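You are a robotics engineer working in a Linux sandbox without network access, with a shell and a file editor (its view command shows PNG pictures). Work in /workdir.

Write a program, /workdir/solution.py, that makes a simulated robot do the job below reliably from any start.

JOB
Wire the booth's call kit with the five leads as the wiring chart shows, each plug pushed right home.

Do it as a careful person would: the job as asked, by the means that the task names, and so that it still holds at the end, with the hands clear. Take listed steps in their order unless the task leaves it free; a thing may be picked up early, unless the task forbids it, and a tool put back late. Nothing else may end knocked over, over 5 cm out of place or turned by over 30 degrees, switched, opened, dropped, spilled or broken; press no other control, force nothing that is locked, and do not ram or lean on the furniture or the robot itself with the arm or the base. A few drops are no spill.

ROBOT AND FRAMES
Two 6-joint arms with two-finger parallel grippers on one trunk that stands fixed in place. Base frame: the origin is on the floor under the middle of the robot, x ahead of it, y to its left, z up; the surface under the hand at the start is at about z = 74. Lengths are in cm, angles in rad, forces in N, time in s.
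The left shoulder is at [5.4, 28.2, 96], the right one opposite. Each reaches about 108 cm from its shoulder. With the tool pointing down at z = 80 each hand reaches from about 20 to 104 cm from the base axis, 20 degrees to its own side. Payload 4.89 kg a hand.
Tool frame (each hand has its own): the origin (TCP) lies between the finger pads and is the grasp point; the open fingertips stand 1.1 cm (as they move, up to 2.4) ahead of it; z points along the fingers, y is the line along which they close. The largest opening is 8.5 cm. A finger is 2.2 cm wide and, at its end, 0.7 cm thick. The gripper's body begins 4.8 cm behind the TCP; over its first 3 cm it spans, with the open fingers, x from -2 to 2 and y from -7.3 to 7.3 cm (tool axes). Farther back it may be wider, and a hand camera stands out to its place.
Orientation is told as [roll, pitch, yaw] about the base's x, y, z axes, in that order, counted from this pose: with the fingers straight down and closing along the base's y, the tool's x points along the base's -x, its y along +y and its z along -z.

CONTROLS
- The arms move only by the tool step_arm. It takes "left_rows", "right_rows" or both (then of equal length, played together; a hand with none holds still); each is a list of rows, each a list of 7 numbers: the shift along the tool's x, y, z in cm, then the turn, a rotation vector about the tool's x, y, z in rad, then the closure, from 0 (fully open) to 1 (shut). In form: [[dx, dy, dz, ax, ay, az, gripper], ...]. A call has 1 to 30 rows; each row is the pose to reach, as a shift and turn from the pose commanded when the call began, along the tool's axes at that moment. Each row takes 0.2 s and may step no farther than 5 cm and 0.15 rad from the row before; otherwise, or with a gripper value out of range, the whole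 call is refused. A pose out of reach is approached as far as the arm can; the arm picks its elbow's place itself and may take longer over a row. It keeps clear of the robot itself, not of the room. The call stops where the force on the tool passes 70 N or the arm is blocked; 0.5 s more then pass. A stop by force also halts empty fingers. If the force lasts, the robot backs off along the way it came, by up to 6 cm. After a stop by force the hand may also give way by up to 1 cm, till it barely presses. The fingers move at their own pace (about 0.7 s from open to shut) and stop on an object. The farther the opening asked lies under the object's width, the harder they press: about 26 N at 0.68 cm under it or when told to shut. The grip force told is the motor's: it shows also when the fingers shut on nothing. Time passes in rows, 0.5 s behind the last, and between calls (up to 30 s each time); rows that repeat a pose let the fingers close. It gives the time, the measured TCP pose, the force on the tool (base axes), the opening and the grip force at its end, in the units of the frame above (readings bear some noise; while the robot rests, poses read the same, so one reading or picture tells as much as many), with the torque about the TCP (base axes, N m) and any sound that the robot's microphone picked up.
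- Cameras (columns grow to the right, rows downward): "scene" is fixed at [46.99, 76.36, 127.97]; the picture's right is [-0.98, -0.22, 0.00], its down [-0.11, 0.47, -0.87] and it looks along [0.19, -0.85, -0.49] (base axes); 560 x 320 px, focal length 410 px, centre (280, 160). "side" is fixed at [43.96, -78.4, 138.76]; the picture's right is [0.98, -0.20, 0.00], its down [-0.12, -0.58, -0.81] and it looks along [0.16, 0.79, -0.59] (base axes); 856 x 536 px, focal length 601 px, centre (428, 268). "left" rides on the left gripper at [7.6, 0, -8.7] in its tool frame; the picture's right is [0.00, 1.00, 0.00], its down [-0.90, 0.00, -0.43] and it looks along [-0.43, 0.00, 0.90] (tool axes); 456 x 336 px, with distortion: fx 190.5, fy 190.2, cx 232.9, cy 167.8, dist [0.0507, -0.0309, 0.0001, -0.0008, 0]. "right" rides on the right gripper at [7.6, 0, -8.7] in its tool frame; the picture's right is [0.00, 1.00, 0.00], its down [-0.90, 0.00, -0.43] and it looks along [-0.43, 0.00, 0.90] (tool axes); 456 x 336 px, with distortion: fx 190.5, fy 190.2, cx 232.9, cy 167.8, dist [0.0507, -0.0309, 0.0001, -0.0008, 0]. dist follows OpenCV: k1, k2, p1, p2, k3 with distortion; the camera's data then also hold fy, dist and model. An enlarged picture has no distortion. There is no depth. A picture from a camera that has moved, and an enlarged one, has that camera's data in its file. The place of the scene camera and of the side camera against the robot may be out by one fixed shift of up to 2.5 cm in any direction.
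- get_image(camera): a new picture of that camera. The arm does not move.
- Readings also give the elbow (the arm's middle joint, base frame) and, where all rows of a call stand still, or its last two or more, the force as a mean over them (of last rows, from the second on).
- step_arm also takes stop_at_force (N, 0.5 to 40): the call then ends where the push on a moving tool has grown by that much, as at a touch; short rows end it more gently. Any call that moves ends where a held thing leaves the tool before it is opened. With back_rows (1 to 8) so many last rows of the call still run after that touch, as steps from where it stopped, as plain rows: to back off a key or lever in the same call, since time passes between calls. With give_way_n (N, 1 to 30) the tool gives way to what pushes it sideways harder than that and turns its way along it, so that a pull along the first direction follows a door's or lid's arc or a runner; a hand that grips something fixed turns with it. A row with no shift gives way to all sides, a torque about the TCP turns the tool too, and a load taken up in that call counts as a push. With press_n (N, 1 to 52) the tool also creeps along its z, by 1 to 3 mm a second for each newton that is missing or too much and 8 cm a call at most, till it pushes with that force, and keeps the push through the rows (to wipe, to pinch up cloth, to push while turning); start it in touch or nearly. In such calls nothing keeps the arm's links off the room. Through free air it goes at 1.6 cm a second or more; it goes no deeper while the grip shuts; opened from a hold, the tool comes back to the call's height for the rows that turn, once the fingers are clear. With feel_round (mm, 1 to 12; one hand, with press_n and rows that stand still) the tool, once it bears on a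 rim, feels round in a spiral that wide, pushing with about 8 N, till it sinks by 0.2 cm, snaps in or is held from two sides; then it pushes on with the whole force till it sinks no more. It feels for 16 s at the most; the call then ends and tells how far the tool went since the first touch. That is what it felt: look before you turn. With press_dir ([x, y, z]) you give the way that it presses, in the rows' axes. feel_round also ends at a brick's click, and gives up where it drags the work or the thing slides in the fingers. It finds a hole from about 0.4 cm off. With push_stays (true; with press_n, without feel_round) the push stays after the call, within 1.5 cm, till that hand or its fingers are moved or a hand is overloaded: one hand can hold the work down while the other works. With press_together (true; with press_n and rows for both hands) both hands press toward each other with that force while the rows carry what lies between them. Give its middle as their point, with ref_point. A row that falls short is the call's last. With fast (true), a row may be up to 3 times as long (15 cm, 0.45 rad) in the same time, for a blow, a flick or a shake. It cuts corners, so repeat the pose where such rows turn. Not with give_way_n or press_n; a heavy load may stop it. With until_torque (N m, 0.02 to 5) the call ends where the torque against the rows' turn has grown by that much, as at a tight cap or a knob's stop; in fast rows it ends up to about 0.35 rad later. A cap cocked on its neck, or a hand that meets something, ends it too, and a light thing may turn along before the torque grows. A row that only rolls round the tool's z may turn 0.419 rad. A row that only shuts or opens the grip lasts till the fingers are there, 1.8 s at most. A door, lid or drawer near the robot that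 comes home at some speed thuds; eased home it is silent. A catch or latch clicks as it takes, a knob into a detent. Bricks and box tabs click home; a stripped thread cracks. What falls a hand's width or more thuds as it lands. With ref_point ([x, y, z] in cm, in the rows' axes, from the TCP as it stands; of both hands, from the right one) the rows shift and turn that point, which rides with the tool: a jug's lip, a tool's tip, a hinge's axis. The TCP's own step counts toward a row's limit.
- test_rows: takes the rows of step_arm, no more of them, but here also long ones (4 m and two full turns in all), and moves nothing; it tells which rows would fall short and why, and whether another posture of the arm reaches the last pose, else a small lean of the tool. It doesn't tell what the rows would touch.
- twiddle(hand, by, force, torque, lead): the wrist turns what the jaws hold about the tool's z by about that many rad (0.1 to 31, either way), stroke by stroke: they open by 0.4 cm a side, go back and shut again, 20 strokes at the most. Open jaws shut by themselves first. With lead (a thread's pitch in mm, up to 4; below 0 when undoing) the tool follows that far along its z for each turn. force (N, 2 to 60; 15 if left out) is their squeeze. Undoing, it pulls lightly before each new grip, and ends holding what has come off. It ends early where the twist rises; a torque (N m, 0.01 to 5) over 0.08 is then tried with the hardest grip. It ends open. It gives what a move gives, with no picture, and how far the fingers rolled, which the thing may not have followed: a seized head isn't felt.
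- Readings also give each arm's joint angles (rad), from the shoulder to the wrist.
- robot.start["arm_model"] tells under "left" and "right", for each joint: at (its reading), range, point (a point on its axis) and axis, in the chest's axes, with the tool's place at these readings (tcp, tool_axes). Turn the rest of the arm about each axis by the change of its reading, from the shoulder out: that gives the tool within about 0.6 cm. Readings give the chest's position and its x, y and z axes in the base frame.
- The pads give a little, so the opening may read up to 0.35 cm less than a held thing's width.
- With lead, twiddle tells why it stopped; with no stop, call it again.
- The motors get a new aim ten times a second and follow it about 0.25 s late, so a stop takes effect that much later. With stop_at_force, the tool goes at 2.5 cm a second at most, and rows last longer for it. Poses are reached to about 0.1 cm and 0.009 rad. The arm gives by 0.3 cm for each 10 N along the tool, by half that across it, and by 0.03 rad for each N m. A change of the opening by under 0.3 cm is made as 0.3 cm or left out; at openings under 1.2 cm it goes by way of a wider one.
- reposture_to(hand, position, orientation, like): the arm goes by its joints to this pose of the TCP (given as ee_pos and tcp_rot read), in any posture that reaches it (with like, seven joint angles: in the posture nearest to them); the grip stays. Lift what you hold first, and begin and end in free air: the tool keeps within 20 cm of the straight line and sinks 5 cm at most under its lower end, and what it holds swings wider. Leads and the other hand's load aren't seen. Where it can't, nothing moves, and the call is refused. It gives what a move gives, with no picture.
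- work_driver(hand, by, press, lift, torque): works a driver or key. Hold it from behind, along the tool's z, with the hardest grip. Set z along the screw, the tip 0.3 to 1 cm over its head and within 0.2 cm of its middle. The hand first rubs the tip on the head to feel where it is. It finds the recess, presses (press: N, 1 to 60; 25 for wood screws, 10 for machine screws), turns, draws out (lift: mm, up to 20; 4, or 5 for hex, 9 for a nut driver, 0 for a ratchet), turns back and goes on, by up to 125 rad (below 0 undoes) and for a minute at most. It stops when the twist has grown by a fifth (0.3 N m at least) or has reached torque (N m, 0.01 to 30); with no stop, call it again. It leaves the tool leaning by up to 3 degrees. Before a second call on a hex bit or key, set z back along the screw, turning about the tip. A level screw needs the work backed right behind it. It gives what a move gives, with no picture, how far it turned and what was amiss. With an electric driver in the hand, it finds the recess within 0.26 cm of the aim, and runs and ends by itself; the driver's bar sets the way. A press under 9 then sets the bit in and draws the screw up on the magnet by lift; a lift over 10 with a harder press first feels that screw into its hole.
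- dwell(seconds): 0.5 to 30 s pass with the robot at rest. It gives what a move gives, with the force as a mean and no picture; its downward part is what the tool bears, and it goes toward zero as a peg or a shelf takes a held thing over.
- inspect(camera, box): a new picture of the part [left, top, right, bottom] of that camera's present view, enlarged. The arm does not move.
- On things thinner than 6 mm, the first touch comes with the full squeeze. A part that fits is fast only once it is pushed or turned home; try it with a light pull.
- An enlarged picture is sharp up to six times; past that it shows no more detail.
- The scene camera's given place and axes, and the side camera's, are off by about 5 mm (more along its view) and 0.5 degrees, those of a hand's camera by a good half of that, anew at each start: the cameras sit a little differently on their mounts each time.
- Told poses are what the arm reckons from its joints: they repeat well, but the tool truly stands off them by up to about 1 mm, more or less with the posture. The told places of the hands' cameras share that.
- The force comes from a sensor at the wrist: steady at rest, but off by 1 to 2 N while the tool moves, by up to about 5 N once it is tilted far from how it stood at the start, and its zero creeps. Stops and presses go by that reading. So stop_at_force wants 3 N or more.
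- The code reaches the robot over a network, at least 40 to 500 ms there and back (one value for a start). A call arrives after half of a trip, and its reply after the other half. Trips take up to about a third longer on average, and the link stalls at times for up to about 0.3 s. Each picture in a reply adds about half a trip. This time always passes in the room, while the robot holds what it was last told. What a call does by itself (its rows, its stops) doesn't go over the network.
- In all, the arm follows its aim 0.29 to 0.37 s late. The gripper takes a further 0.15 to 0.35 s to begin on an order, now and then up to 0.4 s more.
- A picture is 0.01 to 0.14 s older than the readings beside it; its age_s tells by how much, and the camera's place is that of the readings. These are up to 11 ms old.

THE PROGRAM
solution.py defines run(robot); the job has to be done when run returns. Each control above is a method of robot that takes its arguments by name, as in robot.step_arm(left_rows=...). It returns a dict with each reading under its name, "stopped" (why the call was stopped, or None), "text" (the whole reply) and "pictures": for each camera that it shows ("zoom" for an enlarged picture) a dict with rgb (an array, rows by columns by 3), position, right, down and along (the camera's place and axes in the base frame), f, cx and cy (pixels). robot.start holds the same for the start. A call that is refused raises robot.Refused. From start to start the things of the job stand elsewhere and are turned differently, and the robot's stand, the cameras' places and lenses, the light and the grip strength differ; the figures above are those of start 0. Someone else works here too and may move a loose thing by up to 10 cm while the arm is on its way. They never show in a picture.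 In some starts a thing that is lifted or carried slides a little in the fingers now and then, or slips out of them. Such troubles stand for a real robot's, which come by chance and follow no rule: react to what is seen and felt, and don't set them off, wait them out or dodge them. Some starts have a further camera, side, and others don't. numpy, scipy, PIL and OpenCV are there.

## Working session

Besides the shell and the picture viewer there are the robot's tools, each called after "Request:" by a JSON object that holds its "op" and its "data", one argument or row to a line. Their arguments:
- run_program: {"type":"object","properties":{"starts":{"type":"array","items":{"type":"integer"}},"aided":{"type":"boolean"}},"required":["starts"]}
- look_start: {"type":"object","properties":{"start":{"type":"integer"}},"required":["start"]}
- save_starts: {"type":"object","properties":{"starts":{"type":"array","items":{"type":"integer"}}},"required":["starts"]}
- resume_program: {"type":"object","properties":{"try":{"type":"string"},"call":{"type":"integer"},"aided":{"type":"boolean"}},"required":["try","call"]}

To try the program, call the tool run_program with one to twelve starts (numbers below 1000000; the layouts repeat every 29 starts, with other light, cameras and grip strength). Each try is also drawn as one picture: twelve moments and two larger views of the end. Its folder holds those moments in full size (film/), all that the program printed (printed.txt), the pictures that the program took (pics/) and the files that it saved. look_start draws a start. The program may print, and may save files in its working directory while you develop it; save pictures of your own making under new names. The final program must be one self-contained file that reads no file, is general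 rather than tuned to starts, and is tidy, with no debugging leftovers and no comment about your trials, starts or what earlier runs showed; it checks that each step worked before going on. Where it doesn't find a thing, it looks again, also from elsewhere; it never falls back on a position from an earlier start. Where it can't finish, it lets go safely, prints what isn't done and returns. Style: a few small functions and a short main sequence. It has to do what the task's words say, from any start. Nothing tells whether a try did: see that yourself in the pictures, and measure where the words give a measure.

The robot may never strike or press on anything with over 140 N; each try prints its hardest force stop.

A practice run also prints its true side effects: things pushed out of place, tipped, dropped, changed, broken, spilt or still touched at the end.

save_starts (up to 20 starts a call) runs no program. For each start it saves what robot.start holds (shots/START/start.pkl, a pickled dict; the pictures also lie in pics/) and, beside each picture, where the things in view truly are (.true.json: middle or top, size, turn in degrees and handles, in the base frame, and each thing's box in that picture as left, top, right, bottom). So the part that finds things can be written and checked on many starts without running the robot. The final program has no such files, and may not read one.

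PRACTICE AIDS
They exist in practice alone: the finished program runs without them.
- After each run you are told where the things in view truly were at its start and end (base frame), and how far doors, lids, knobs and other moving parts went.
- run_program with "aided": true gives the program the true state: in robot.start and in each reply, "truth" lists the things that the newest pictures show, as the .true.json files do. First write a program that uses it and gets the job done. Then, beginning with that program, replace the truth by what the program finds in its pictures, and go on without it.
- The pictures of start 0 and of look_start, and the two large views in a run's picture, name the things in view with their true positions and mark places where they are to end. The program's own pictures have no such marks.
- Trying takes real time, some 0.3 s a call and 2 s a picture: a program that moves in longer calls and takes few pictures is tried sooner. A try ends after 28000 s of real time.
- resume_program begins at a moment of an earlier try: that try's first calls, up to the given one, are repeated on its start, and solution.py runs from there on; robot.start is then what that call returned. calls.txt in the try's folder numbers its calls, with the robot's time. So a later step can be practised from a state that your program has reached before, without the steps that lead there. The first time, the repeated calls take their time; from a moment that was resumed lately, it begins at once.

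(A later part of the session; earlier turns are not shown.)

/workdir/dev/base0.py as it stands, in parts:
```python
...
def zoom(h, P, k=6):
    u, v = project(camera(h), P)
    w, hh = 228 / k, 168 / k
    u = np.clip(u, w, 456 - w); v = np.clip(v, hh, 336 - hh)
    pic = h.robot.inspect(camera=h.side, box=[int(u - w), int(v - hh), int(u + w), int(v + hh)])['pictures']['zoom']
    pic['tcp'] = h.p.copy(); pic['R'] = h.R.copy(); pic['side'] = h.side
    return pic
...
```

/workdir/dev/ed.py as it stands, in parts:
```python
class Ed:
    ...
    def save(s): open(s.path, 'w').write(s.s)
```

```bash
cd /workdir && sed -n 461,900p solution.py
```

```text
        hand.top_view = hand.look_down(hand.face - back, y, height, target, 1.8)
        xs = hand.face - back - 11, hand.face
        ys = max(y - 30, sockets[-1].y - 7), min(y + 30, sockets[0].y + 12)
        for colour in wanted:
            plugs += find_plugs(hand.top_view, colour, hand, sockets, xs, ys)
    plugs = [plug for plug in distinct(plugs) if not any(same_plug(plug, other) for other in mirages)]
    return [plug for colour, count in wanted.items() for plug in [p for p in plugs if p.colour == colour][:count]]


def close_look(hand, plug, sockets):
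    """The plug seen again from above it, or None, and that picture."""
    x, y, _ = plug.centre
    view = hand.look_down(x - 2, y, 30, plug.centre - 3 * heading(plug.yaw), 2.3)
    seen = find_plugs(view, plug.colour, hand, sockets, (x - 4, x + 4), (y - 4, y + 4))
    return min(seen, key=lambda other: np.linalg.norm(other.centre - plug.centre), default=None), view


def plug_in_socket(hand, socket):
    """The plug that sticks in the socket, or None; seen from aside, one on the table below doesn't count."""
    centre = socket.place[hand.side] - BODY / 2 * X
    view = hand.look_down(hand.face, socket.y + 9 * hand.sign, 30, centre, 3)
    plug = fit_plug(view, socket.colour, centre - 0.3 * X, hand.face - 0.1, [((0.6, 0.05), (0.15, 0.05), (0.12, 0.04))])
    return plug if plug.score > 0.5 else None


# ---------------------------------------------------------------- grasps

def plug_grasp(plug):
    """The grasp with which a plug can be pushed into its socket."""
    return Grasp(plug.centre - BITE * heading(plug.yaw), plug.yaw, LEAN, LEADS[plug.colour].width)


def grasp_pose(grasp, level):
    """The tool's pose with the fingertips down at this level, either side of the grasp's point."""
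    axes = attitude(grasp.yaw, grasp.lean)
    tip = np.array([*grasp.point[:2], level + HALF_PAD * np.sin(grasp.lean)])
    return tip - FINGERTIP * axes[:, 2], axes


def hidden_share(view, plug):
    """How much of a coloured plug's top is hidden by something dark that lies over it."""
    half = LEADS[plug.colour].width / 2 - 0.25
    top = lay(patch((0.2 - BODY / 2, BODY / 2 - 0.2), (-half, half), 0.1), plug.centre, plug.yaw)
    grey = view.sample(view.light.mean(2), top)
    hidden = (1 - view.share(plug.colour, top)) * (grey < np.percentile(grey, 80) - 0.3)
    return 0.0 if plug.colour == 'black' else hidden.mean()


def intrusion(hand, grasp, sockets):
    """How far the gripper would reach into the kit, or into the room that plugged-in plugs need."""
    position, axes = grasp_pose(grasp, hand.table)
    hull = position + HULL @ axes.T
    kit = hull[:, 0] - hand.face + np.where(hull[:, 2] < hand.table + 11.5, 0.2, -2.0)
    gaps = [np.hypot(max(0, hand.face - 5 - grasp.point[0]), s.y - grasp.point[1]) for s in sockets if s.done]
    return max(*kit, *(3.2 + grasp.width / 2 - gap for gap in gaps))


def hindrance(view, grasp, plug, hand, sockets):
    """Above 1 where the gripper has no room; else it grows with other things at the fingers and with failed tries."""
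    if (depth := intrusion(hand, grasp, sockets)) > 0:
        return 1 + depth
    half, length = grasp.width / 2, (-HALF_PAD - 0.15, HALF_PAD + 0.15)
    beside = view.share('busy', lay(flanks(length, (half + 0.3, half + 1.35), 0.1), grasp.point, grasp.yaw))
    between = lay(patch((-1.5, 1.6), (-half - 0.3, half + 0.3), 0.1), grasp.point, grasp.yaw)
    foreign = ['surely black' if name == 'black' else name for name in LEADS if name != plug.colour]
    crossed = sum(view.share(name, between).mean() for name in foreign)
    if grasp.width > CABLE:
        crossed += 1.5 * hidden_share(view, plug)
    tries = sum(np.linalg.norm(other.point - grasp.point) < 1.2 for other in hand.notes.grasps)
    return min(beside.mean() + 0.5 * crossed + 0.05 * tries, 1.0)


def trace_cable(view, plug, length):
    """Points and forward headings along the plug's cable, a centimetre apart, as far as it can be seen."""
    point, yaw = plug.centre - (BODY / 2 + 1) * heading(plug.yaw), plug.yaw
    point[2] -= 0.2
    turns = steps(-0.4, 0.4, 0.04)
    core, sides = patch((-2.0, -0.2), (-0.1, 0.1), 0.1), flanks((-2.0, -0.2), (0.3, 0.4), 0.1)
    for _ in range(length):
        fit = [view.share(plug.colour, lay(part, point, yaw + turns)).mean(-1) for part in (core, sides)]
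        best = np.argmax(fit[0] - 0.5 * fit[1] - 0.2 * abs(turns))
        if fit[0][best] < 0.3:
            return
        yaw = yaw + turns[best]
        point = point - heading(yaw)
        yield point, wrap(yaw)


def spare_grasps(view, plug):
    """Other places, on the body and along the cable, by which a plug can be moved."""
    for back in (0.3, 1.2, 2.0):
        yield Grasp(plug.centre - back * heading(plug.yaw), plug.yaw, 0.0, LEADS[plug.colour].width)
    for point, yaw in list(trace_cable(view, plug, 10))[1:]:
        yield Grasp(point, yaw, 0.0, CABLE)


def take(hand, grasp, level):
    """Come down over the grasp and shut; tell whether the fingers got down to the level and hold something."""
    hand.notes.grasps.append(grasp)
    position, axes = grasp_pose(grasp, level)
    if not hand.fly(position + 7 * Z, axes, opening=grasp.width + 0.9):
        return False
    hand.fly(position + 4.5 * Z)
    hand.go(position + 1.2 * Z, step=0.5, guard=5)
    if not hand.stopped:
        hand.go(position + (0.1 if grasp.lean else 0.02) * Z, step=0.2, guard=3.5)
    if hand.position[2] > position[2] + (0.3 if grasp.lean else 0.55):
        return False
    hand.go(opening=0.0)
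    return hand.holding


def tow(hand, position, axes=None, step=0.5, pull=PULL):
    """Move what the hand holds; if a lead comes taut on the way, give it slack again and tell so."""
    start = hand.position
    hand.go(position, axes, step=step, guard=pull)
    if not hand.stopped:
        return hand.holding
    way = start - hand.position
    hand.go(hand.position + 3 * way / max(np.linalg.norm(way), 3), step=0.5)
    return False


def set_down(hand, back=0.0):
    """Lower what the hand holds onto the table, drawing it back a little to keep its cable straight."""
    ahead = -hand.axes[:, 0] * (1, 1, 0)
    level = hand.table + 0.2 + FINGERTIP * abs(hand.axes[2, 2]) + HALF_PAD * abs(hand.axes[2, 0])
    hand.go([*(hand.position - back * ahead)[:2], level], step=0.5, guard=4)


def let_go(hand):
    """Open a little and rise clear of the table and the kit; only then do the fingers open wider."""
    if hand.opening == 0:
        hand.go(opening=max(hand.width, 1.0) + 0.8)
    hand.go(hand.position + (-0.3, 0, 3), step=1.0)
    hand.fly([min(hand.position[0], hand.face - 5), hand.position[1], max(hand.position[2], hand.table + 20)])
    hand.opening = 4.0


def free_spot(hands, sockets, plug, near):
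    """The plug as it could be laid down close to `near`, with room for the fingers and with its lead slack."""
    face, table, yaw = hands[0].face, hands[0].table, np.clip(plug.yaw, -0.9, 0.9)
    spots = sheet((table + 0.3) * Z, X, Y, steps(face - 22, face - 12, 1), steps(-9, 9, 1) + near[1]).reshape(-1, 3)
    room = lay(patch((-3.5, 3.5), (-2.6, 2.6), 0.25), spots, np.full(len(spots), yaw))
    views = [hand.top_view for hand in hands]
    clutter = np.min([view.share('busy', room) - 0.7 * view.share(plug.colour, room) for view in views], axis=0)
    cost = clutter.mean(-1) + 0.002 * np.linalg.norm(spots - near, axis=1)
    for socket in sockets:
        if socket.colour == plug.colour and socket.done:
            cost += 0.005 * np.maximum(np.linalg.norm(spots - socket.middle, axis=1) - SLACK, 0)
    return plug._replace(centre=spots[cost.argmin()], yaw=yaw)


def lay_down(hand, grasp):
    """Bring what the hand holds over the grasp's place, or as near as its lead allows, and set it on the table."""
    position, axes = grasp_pose(grasp, hand.table)
    slack = tow(hand, position + heading(grasp.yaw) + 6 * Z, axes, step=0.8)
    set_down(hand, back=1.0 if slack else 0.0)


def move_clear(hand, plug, view, spot, sockets, attempt):
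    """Draw a plug back from under what crosses it and lay it down at the spot; later attempts grip elsewhere."""
    options = []
    for grasp in spare_grasps(view, plug):
        turned = grasp if abs(grasp.yaw) < 2.0 else grasp._replace(yaw=wrap(grasp.yaw + np.pi))
        reach = np.linalg.norm(grasp.point - plug.centre)
        cost = hindrance(view, turned, plug, hand, sockets) + 0.004 * abs(reach - 3 * (attempt % 4))
        options.append((cost, reach, grasp, turned))
    cost, reach, grasp, turned = min(options, key=lambda option: option[0])
    if cost > 1 or not take(hand, turned, hand.table):
        return
    legs = 1.5 * Z - (reach + 3) * heading(grasp.yaw), 4.5 * Z
    if not all(tow(hand, hand.position + leg, pull=np.clip(attempt, PULL, 2.5 * PULL)) for leg in legs):
        set_down(hand)
        return
    yaw = np.clip(turned.yaw + spot.yaw - plug.yaw, -1.6, 1.6)
    point = spot.centre + Rotation.from_euler('z', yaw - turned.yaw).apply(grasp.point - plug.centre)
    point[0] = max(point[0], hand.face - SLACK)
    lay_down(hand, turned._replace(point=point, yaw=yaw))


# ---------------------------------------------------------------- plugging in

def midline(hand, point):
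    """How far to the left of a point between the fingers the camera sees the fingers' plane of symmetry."""
    view = hand.photo(point, 4)
    points = sheet(point, -hand.axes[:, 0], hand.axes[:, 1], steps(-2, 1, 0.05), steps(-2.5, 2.5, 0.02))
    edges = np.clip(np.diff(view.sample(view.light.mean(2), points)), -0.05, 0.05)
    mirror = sum(np.convolve(row, -row, 'same') for row in edges)
    return (mirror[85:166].argmax() - 40) * 0.01


def push_home(hand, home, axes, mouth, nose):
    """Push the held plug at the socket ever harder, rocking it if it jams part way in; tell whether it snapped in."""
    sounds, rest = hand.notes.sounds, hand.force[0]
    sounds['snap'] = 0
    hand.go([home[0] - 0.2, *hand.aim[1:]], step=0.12, guard=8)
    line, push = np.array([home[0], *hand.aim[1:]]), hand.aim[0] - home[0] + 0.15
    rocks, rock = iter((0.05, -0.05, 0.1, -0.1)), 0.0
    while not sounds['snap'] and hand.holding and hand.position[0] < home[0] + 0.6:
        if rest - hand.force[0] < 19 and push < 1.5:
            push += 0.2
        elif hand.position[0] > home[0] - 0.6 * nose and (rock := next(rocks, None)):
            push -= 0.2
        else:
            break
        turn = Rotation.from_rotvec(-rock * Y).as_matrix()
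        hand.go(mouth + turn @ (line - mouth) + push * X, turn @ axes, step=0.2)
        if hand.stopped:
            break
    hand.go([hand.position[0] - 0.05, *hand.aim[1:]], step=0.3)
    return sounds['snap'] > 0


def draw_back(hand, distance, axes=None):
    hand.go(hand.position - distance * X, axes, step=0.3, guard=25)


def insert(hand, tip, mouth, nose):
    """Offer the held plug, whose nose ends at `tip` in the tool frame, to the socket until it snaps in."""
    for left, up, pitch in OFFERS:
        axes = attitude(0, LEAN + pitch)
        home = mouth + (nose, left, up) - axes @ tip
        ready = home - (nose + 0.8) * X
        hand.go(ready, axes, step=0.5, guard=8)
        if hand.stopped:
            break
        hand.fly(ready, axes, step=0.6)
        if push_home(hand, home, axes, mouth, nose):
            return True
        draw_back(hand, hand.position[0] - ready[0], axes)
        if hand.stopped or not hand.holding:
            break
    return False


def connect(hand, plug, socket, spot):
    """Pick a plug up and push it home in the socket, or else lay it down at the spot."""
    lead, axes, mouth = LEADS[plug.colour], attitude(0, LEAN), socket.place[hand.side]
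    if not take(hand, plug_grasp(plug), hand.table) or abs(hand.width - lead.width) > 0.17:
        return False
    seat = hand.axes.T @ (plug.centre - hand.position) * (1, 0, 1)
    staging = mouth + (-BODY / 2 - lead.nose - 5, 0, 2.5) - axes @ seat
    if not tow(hand, [min(hand.face - 6, hand.position[0]), hand.position[1], staging[2]]):
        set_down(hand)
        return False
    if tow(hand, staging, axes, step=0.8):
        tip = seat + axes.T @ (BODY / 2 + lead.nose, midline(hand, hand.position + hand.axes @ seat), 0)
        if insert(hand, tip, mouth, lead.nose):
            return True
        draw_back(hand, 2.0)
    if hand.holding:
        lay_down(hand, plug_grasp(spot))
    return False


def take_in_socket(hand, plug, socket):
    """Grip a plug that sticks in its socket, which sets it straight."""
    lead, mouth = LEADS[plug.colour], socket.place[hand.side]
    grasp = Grasp(np.array([plug.centre[0] - BITE, *mouth[1:]]), 0.0, LEAN, lead.width + 3 * abs(plug.yaw))
    return take(hand, grasp, mouth[2] - lead.height / 2)


def push_again(hand, plug, socket, spot):
    """Take a plug that sticks in its socket unlatched and push it home, or else lay it down at the spot."""
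    axes, mouth = attitude(0, LEAN), socket.place[hand.side]
    if not take_in_socket(hand, plug, socket):
        return False
    home = hand.position + (mouth[0] - BODY / 2 - plug.centre[0]) * X
    if push_home(hand, home, axes, mouth, LEADS[plug.colour].nose):
        return True
    draw_back(hand, 3.0, axes)
    lay_down(hand, plug_grasp(spot))
    return False


def press_straight(hand, plug, socket):
    """Press a latched plug right home again after a tug on its lead has left it askew."""
    if take_in_socket(hand, plug, socket):
        hand.go(hand.position + 1.1 * X, step=0.1, guard=13)
        hand.go(hand.position - 0.05 * X, step=0.3)


# ---------------------------------------------------------------- the job

def socket_for(plug, plugs, sockets):
    """The left plug of a lead goes to its left socket, so that the cable isn't twisted."""
    free = [s for s in sockets if s.colour == plug.colour and not s.done]
    mates = [other for other in plugs if other.colour == plug.colour and other is not plug]
    if mates:
        return free[0] if plug.centre[1] > mates[0].centre[1] else free[-1]
    return min(free, key=lambda s: abs(s.y - plug.centre[1]))


def hand_for(hands, socket, point):
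    """The hand that reaches both the point and the socket best; the other one makes room for it."""
    def spare(hand):
        if hand.side not in socket.place:
            return -np.inf
        return min(hand.spare_reach(place, attitude(0, LEAN)) for place in (point, socket.middle))
    hand, other = sorted(hands, key=spare, reverse=True)
    make_room(hand, other, point[1], socket.y)
    return hand


def check_sockets(hands, sockets):
    """Look at these sockets, note which are empty and finish what sticks in one unlatched or askew."""
    for socket in sockets:
        hand = hand_for(hands, socket, socket.middle)
        plug = plug_in_socket(hand, socket)
        if plug is None:
            if socket.done:
                print(f'The plug in {socket.name} came out and has to go in again.')
            socket.done = False
            continue
        gap = hand.face - BODY / 2 - plug.centre[0]
        if not socket.done or gap > 0.35:
            socket.done = push_again(hand, plug, socket, free_spot(hands, sockets, plug, socket.middle - 12 * X))
            let_go(hand)
        elif gap > 0.2 or abs(plug.yaw) > 0.07:
            press_straight(hand, plug, socket)
            let_go(hand)


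def choose(hands, sockets, plugs, setbacks):
    """The plug to deal with next, its socket, and whether it only has to be moved out of the way."""
    def in_the_way(plug):
        socket = socket_for(plug, plugs, sockets)
        return [other for other in plugs if other is not plug
                and abs(other.centre[1] - socket.y) < 4.5 and other.centre[0] > socket.middle[0] - 10]

    def sweeps_others(plug):
        ys = [s.y for s in sockets if s.colour == plug.colour] + [p.centre[1] for p in plugs if p.colour == plug.colour]
        return any(other.colour != plug.colour and min(ys) - 3 < other.centre[1] < max(ys) + 3 for other in plugs)

    def cost(plug):
        hemmed = 0.04 < min(hindrance(hand.top_view, plug_grasp(plug), plug, hand, sockets) for hand in hands) <= 1
        begun = 0 < setbacks[plug.colour] < 5
        return (30 * bool(in_the_way(plug)) + 25 * sweeps_others(plug) + 15 * hemmed
                + (-15 if begun else 8 * setbacks[plug.colour]) - plug.centre[0])

    for plug in plugs:
        if setbacks[plug.colour] < 2 and intrusion(hands[0], plug_grasp(plug), sockets) > 0.5:
            return plug, socket_for(plug, plugs, sockets), True
    plug = min(plugs, key=cost)
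    blockers = [other for other in in_the_way(plug) if setbacks[other.colour] < 3]
    plug = blockers[0] if blockers else plug
    return plug, socket_for(plug, plugs, sockets), bool(blockers)


def work_on(hands, sockets, plug, socket, blocking, attempt):
    """Plug a plug in, or first move it into the open; tell whether it was there at all."""
    hand = hand_for(hands, socket, plug.centre)
    plug, view = close_look(hand, plug, sockets)
    if plug is None:
        return False
    tolerance = 0.03 * (min(attempt, 15) if attempt % 2 else 1)
    hemmed = hindrance(view, plug_grasp(plug), plug, hand, sockets) > tolerance
    if hemmed or blocking or abs(plug.yaw) > 1.9:
        near = plug.centre - 3 * heading(plug.yaw)
        near[1] = np.clip(near[1], socket.y - 6, socket.y + 6)
        move_clear(hand, plug, view, free_spot(hands, sockets, plug, near), sockets, attempt)
        let_go(hand)
    else:
        socket.done = connect(hand, plug, socket, free_spot(hands, sockets, plug, socket.middle - 12 * X))
        let_go(hand)
        check_sockets(hands, [socket])
    return True


def pull_into_view(hands, sockets, socket, attempt):
    """Follow the lead from the empty socket's mate to where it passes out of sight, and pull that end out."""
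    mate = next(s for s in sockets if s.colour == socket.colour and s is not socket)
    middle = (socket.middle + mate.middle) / 2 - (12, 0, SOCKET_RISE)
    hand = hand_for(hands, socket, middle)
    view = hand.look_down(*middle[:2], 45, middle, 1.6)
    start = view.behind(mate.middle - BODY / 2 * X, hand.table + 0.5)
    tracks = [list(trace_cable(view, Plug(mate.colour, start, yaw, 0), 45)) for yaw in steps(-0.2, 0.2, 0.1)]
    track = max(tracks, key=len)
    if mate.done and len(track) > 10:
        end = Plug(mate.colour, track[-1][0] + 0.2 * Z, wrap(track[-1][1] + np.pi), 0)
        _, view = close_look(hand, end, sockets)
        move_clear(hand, end, view, free_spot(hands, sockets, end, middle), sockets, attempt)
        let_go(hand)


def wire(hands, sockets, notes):
    """Deal with one loose plug after another; look at all sockets after a pop, when in doubt and at the end."""
    setbacks, mirages, misses = Counter(), [], 0
    for _ in range(ROUNDS):
        plugs = overview(hands, sockets, misses, mirages)
        if plugs:
            plug, socket, blocking = choose(hands, sockets, plugs, setbacks)
            if work_on(hands, sockets, plug, socket, blocking, setbacks[plug.colour]):
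                mirages, misses = [], 0
            else:
                mirages.append(plug)
            setbacks[plug.colour] += 1
            if socket.done:
                setbacks[plug.colour] = 0
                notes.grasps.clear()
        else:
            misses += 1
            empty = [s for s in sockets if not s.done]
            if empty and misses in (4, 6, 8):
                pull_into_view(hands, sockets, empty[0], misses // 2)
        if notes.sounds.pop('pop', 0) or misses == 2 or all(s.done for s in sockets):
            check_sockets(hands, sockets)
        if misses > 9 or (all(s.done for s in sockets) and not notes.sounds['pop']):
            return


def put_away(hand):
    """Set down whatever the hand still holds, and rise."""
    if hand.holding:
        draw_back(hand, 3.0)
        set_down(hand)
        let_go(hand)


def run(robot):
    notes = Notes(Counter(), [])
    hands = left, right = Hand(robot, 'left', notes), Hand(robot, 'right', notes)
    sockets = [Socket(*entry) for entry in CHART]
    try:
        switch = find_kit(left, right)
        for hand, other, offset in ((left, right, 0), (right, left, -48)):
            switch = survey(hand, other, sockets, switch)
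            learn_table_tint(hand, switch[1] + offset)
        wire(hands, sockets, notes)
    except (GiveUp, robot.Refused) as reason:
        print('Stopped:', reason)
        for hand in hands:
            put_away(hand)
    missing = [f'{s.colour} plug in {s.name}' for s in sockets if not s.done]
    print('Not done: ' + '; '.join(missing) if missing else 'All ten plugs are home.')
```

```bash
cd /workdir && ls runs/030_start1038/pics | grep png | sort -n | tail -16 && python - <<'E'
from PIL import Image
import glob,os
fs=sorted(glob.glob('runs/030_start1038/pics/*zoom.png'), key=lambda f:int(os.path.basename(f).split('_')[0]))
ims=[Image.open(f) for f in fs[-3:]]
print([i.size for i in ims], fs[-3:])
end=Image.open('runs/030_start1038/film/11_1793s.png'); print(end.size)
W=sum(i.size[0] for i in ims); H=ims[0].size[1]
w,h=end.size
crop=end.crop((int(w*.55),int(h*.5),int(w*.95),int(h*.9)))
crop=crop.resize((900,int(900*crop.size[1]/crop.size[0])),Image.LANCZOS)
o=Image.new('RGB',(max(W,900),H+crop.size[1]))
x=0
for i in ims: o.paste(i,(x,0)); x+=i.size[0]
o.paste(crop,(0,H))
o.save('/tmp/end1038.png')
E
```

```text
1148_zoom.png
1150_zoom.png
1152_zoom.png
1154_zoom.png
1162_zoom.png
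1207_zoom.png
1209_zoom.png
1211_zoom.png
1213_zoom.png
1215_zoom.png
1217_zoom.png
1219_zoom.png
1222_zoom.png
1224_zoom.png
1226_zoom.png
1228_zoom.png
[(456, 334), (456, 334), (456, 334)] ['runs/030_start1038/pics/1224_zoom.png', 'runs/030_start1038/pics/1226_zoom.png', 'runs/030_start1038/pics/1228_zoom.png']
(640, 400)
```

View /tmp/end1038.png

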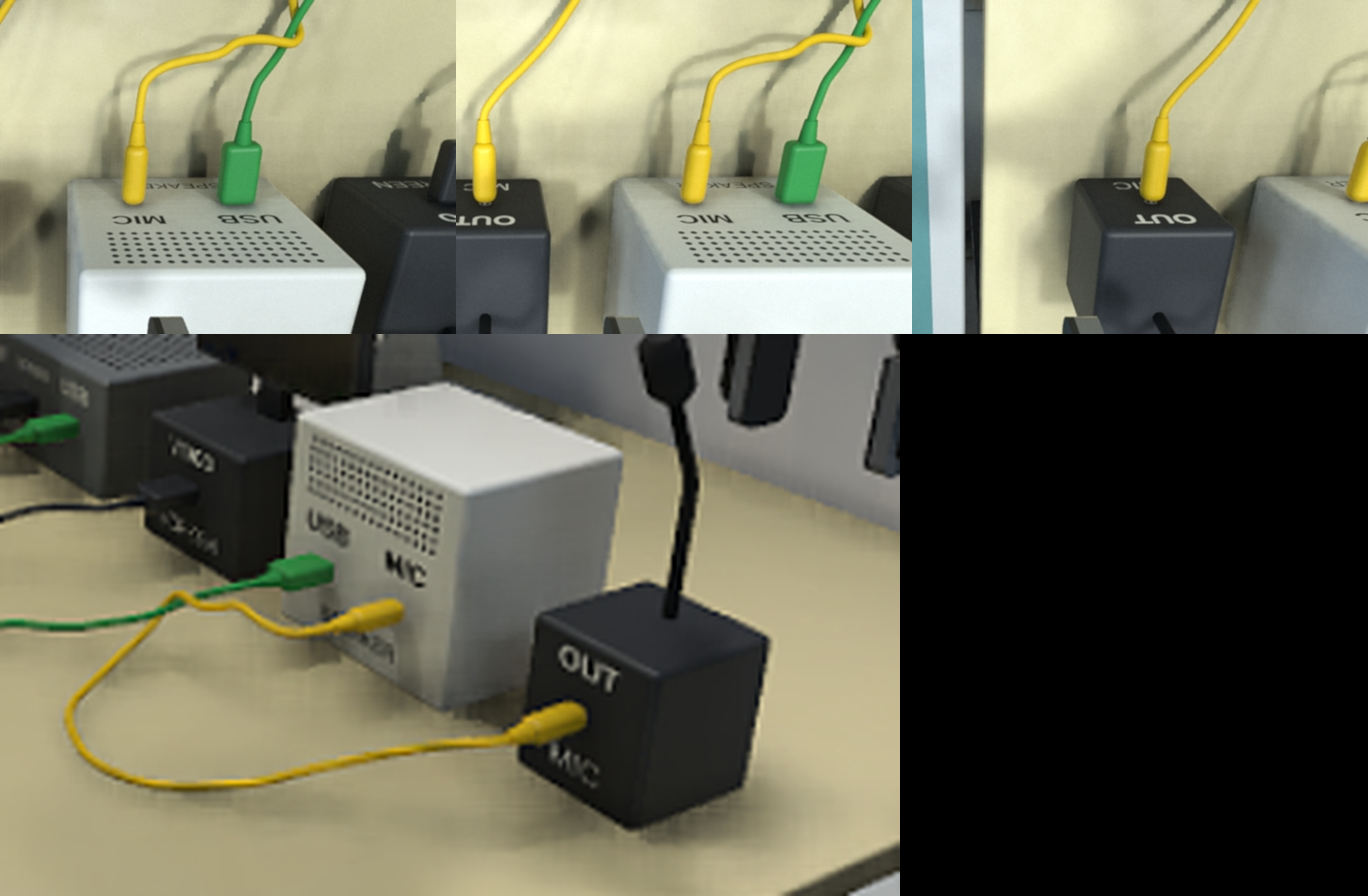

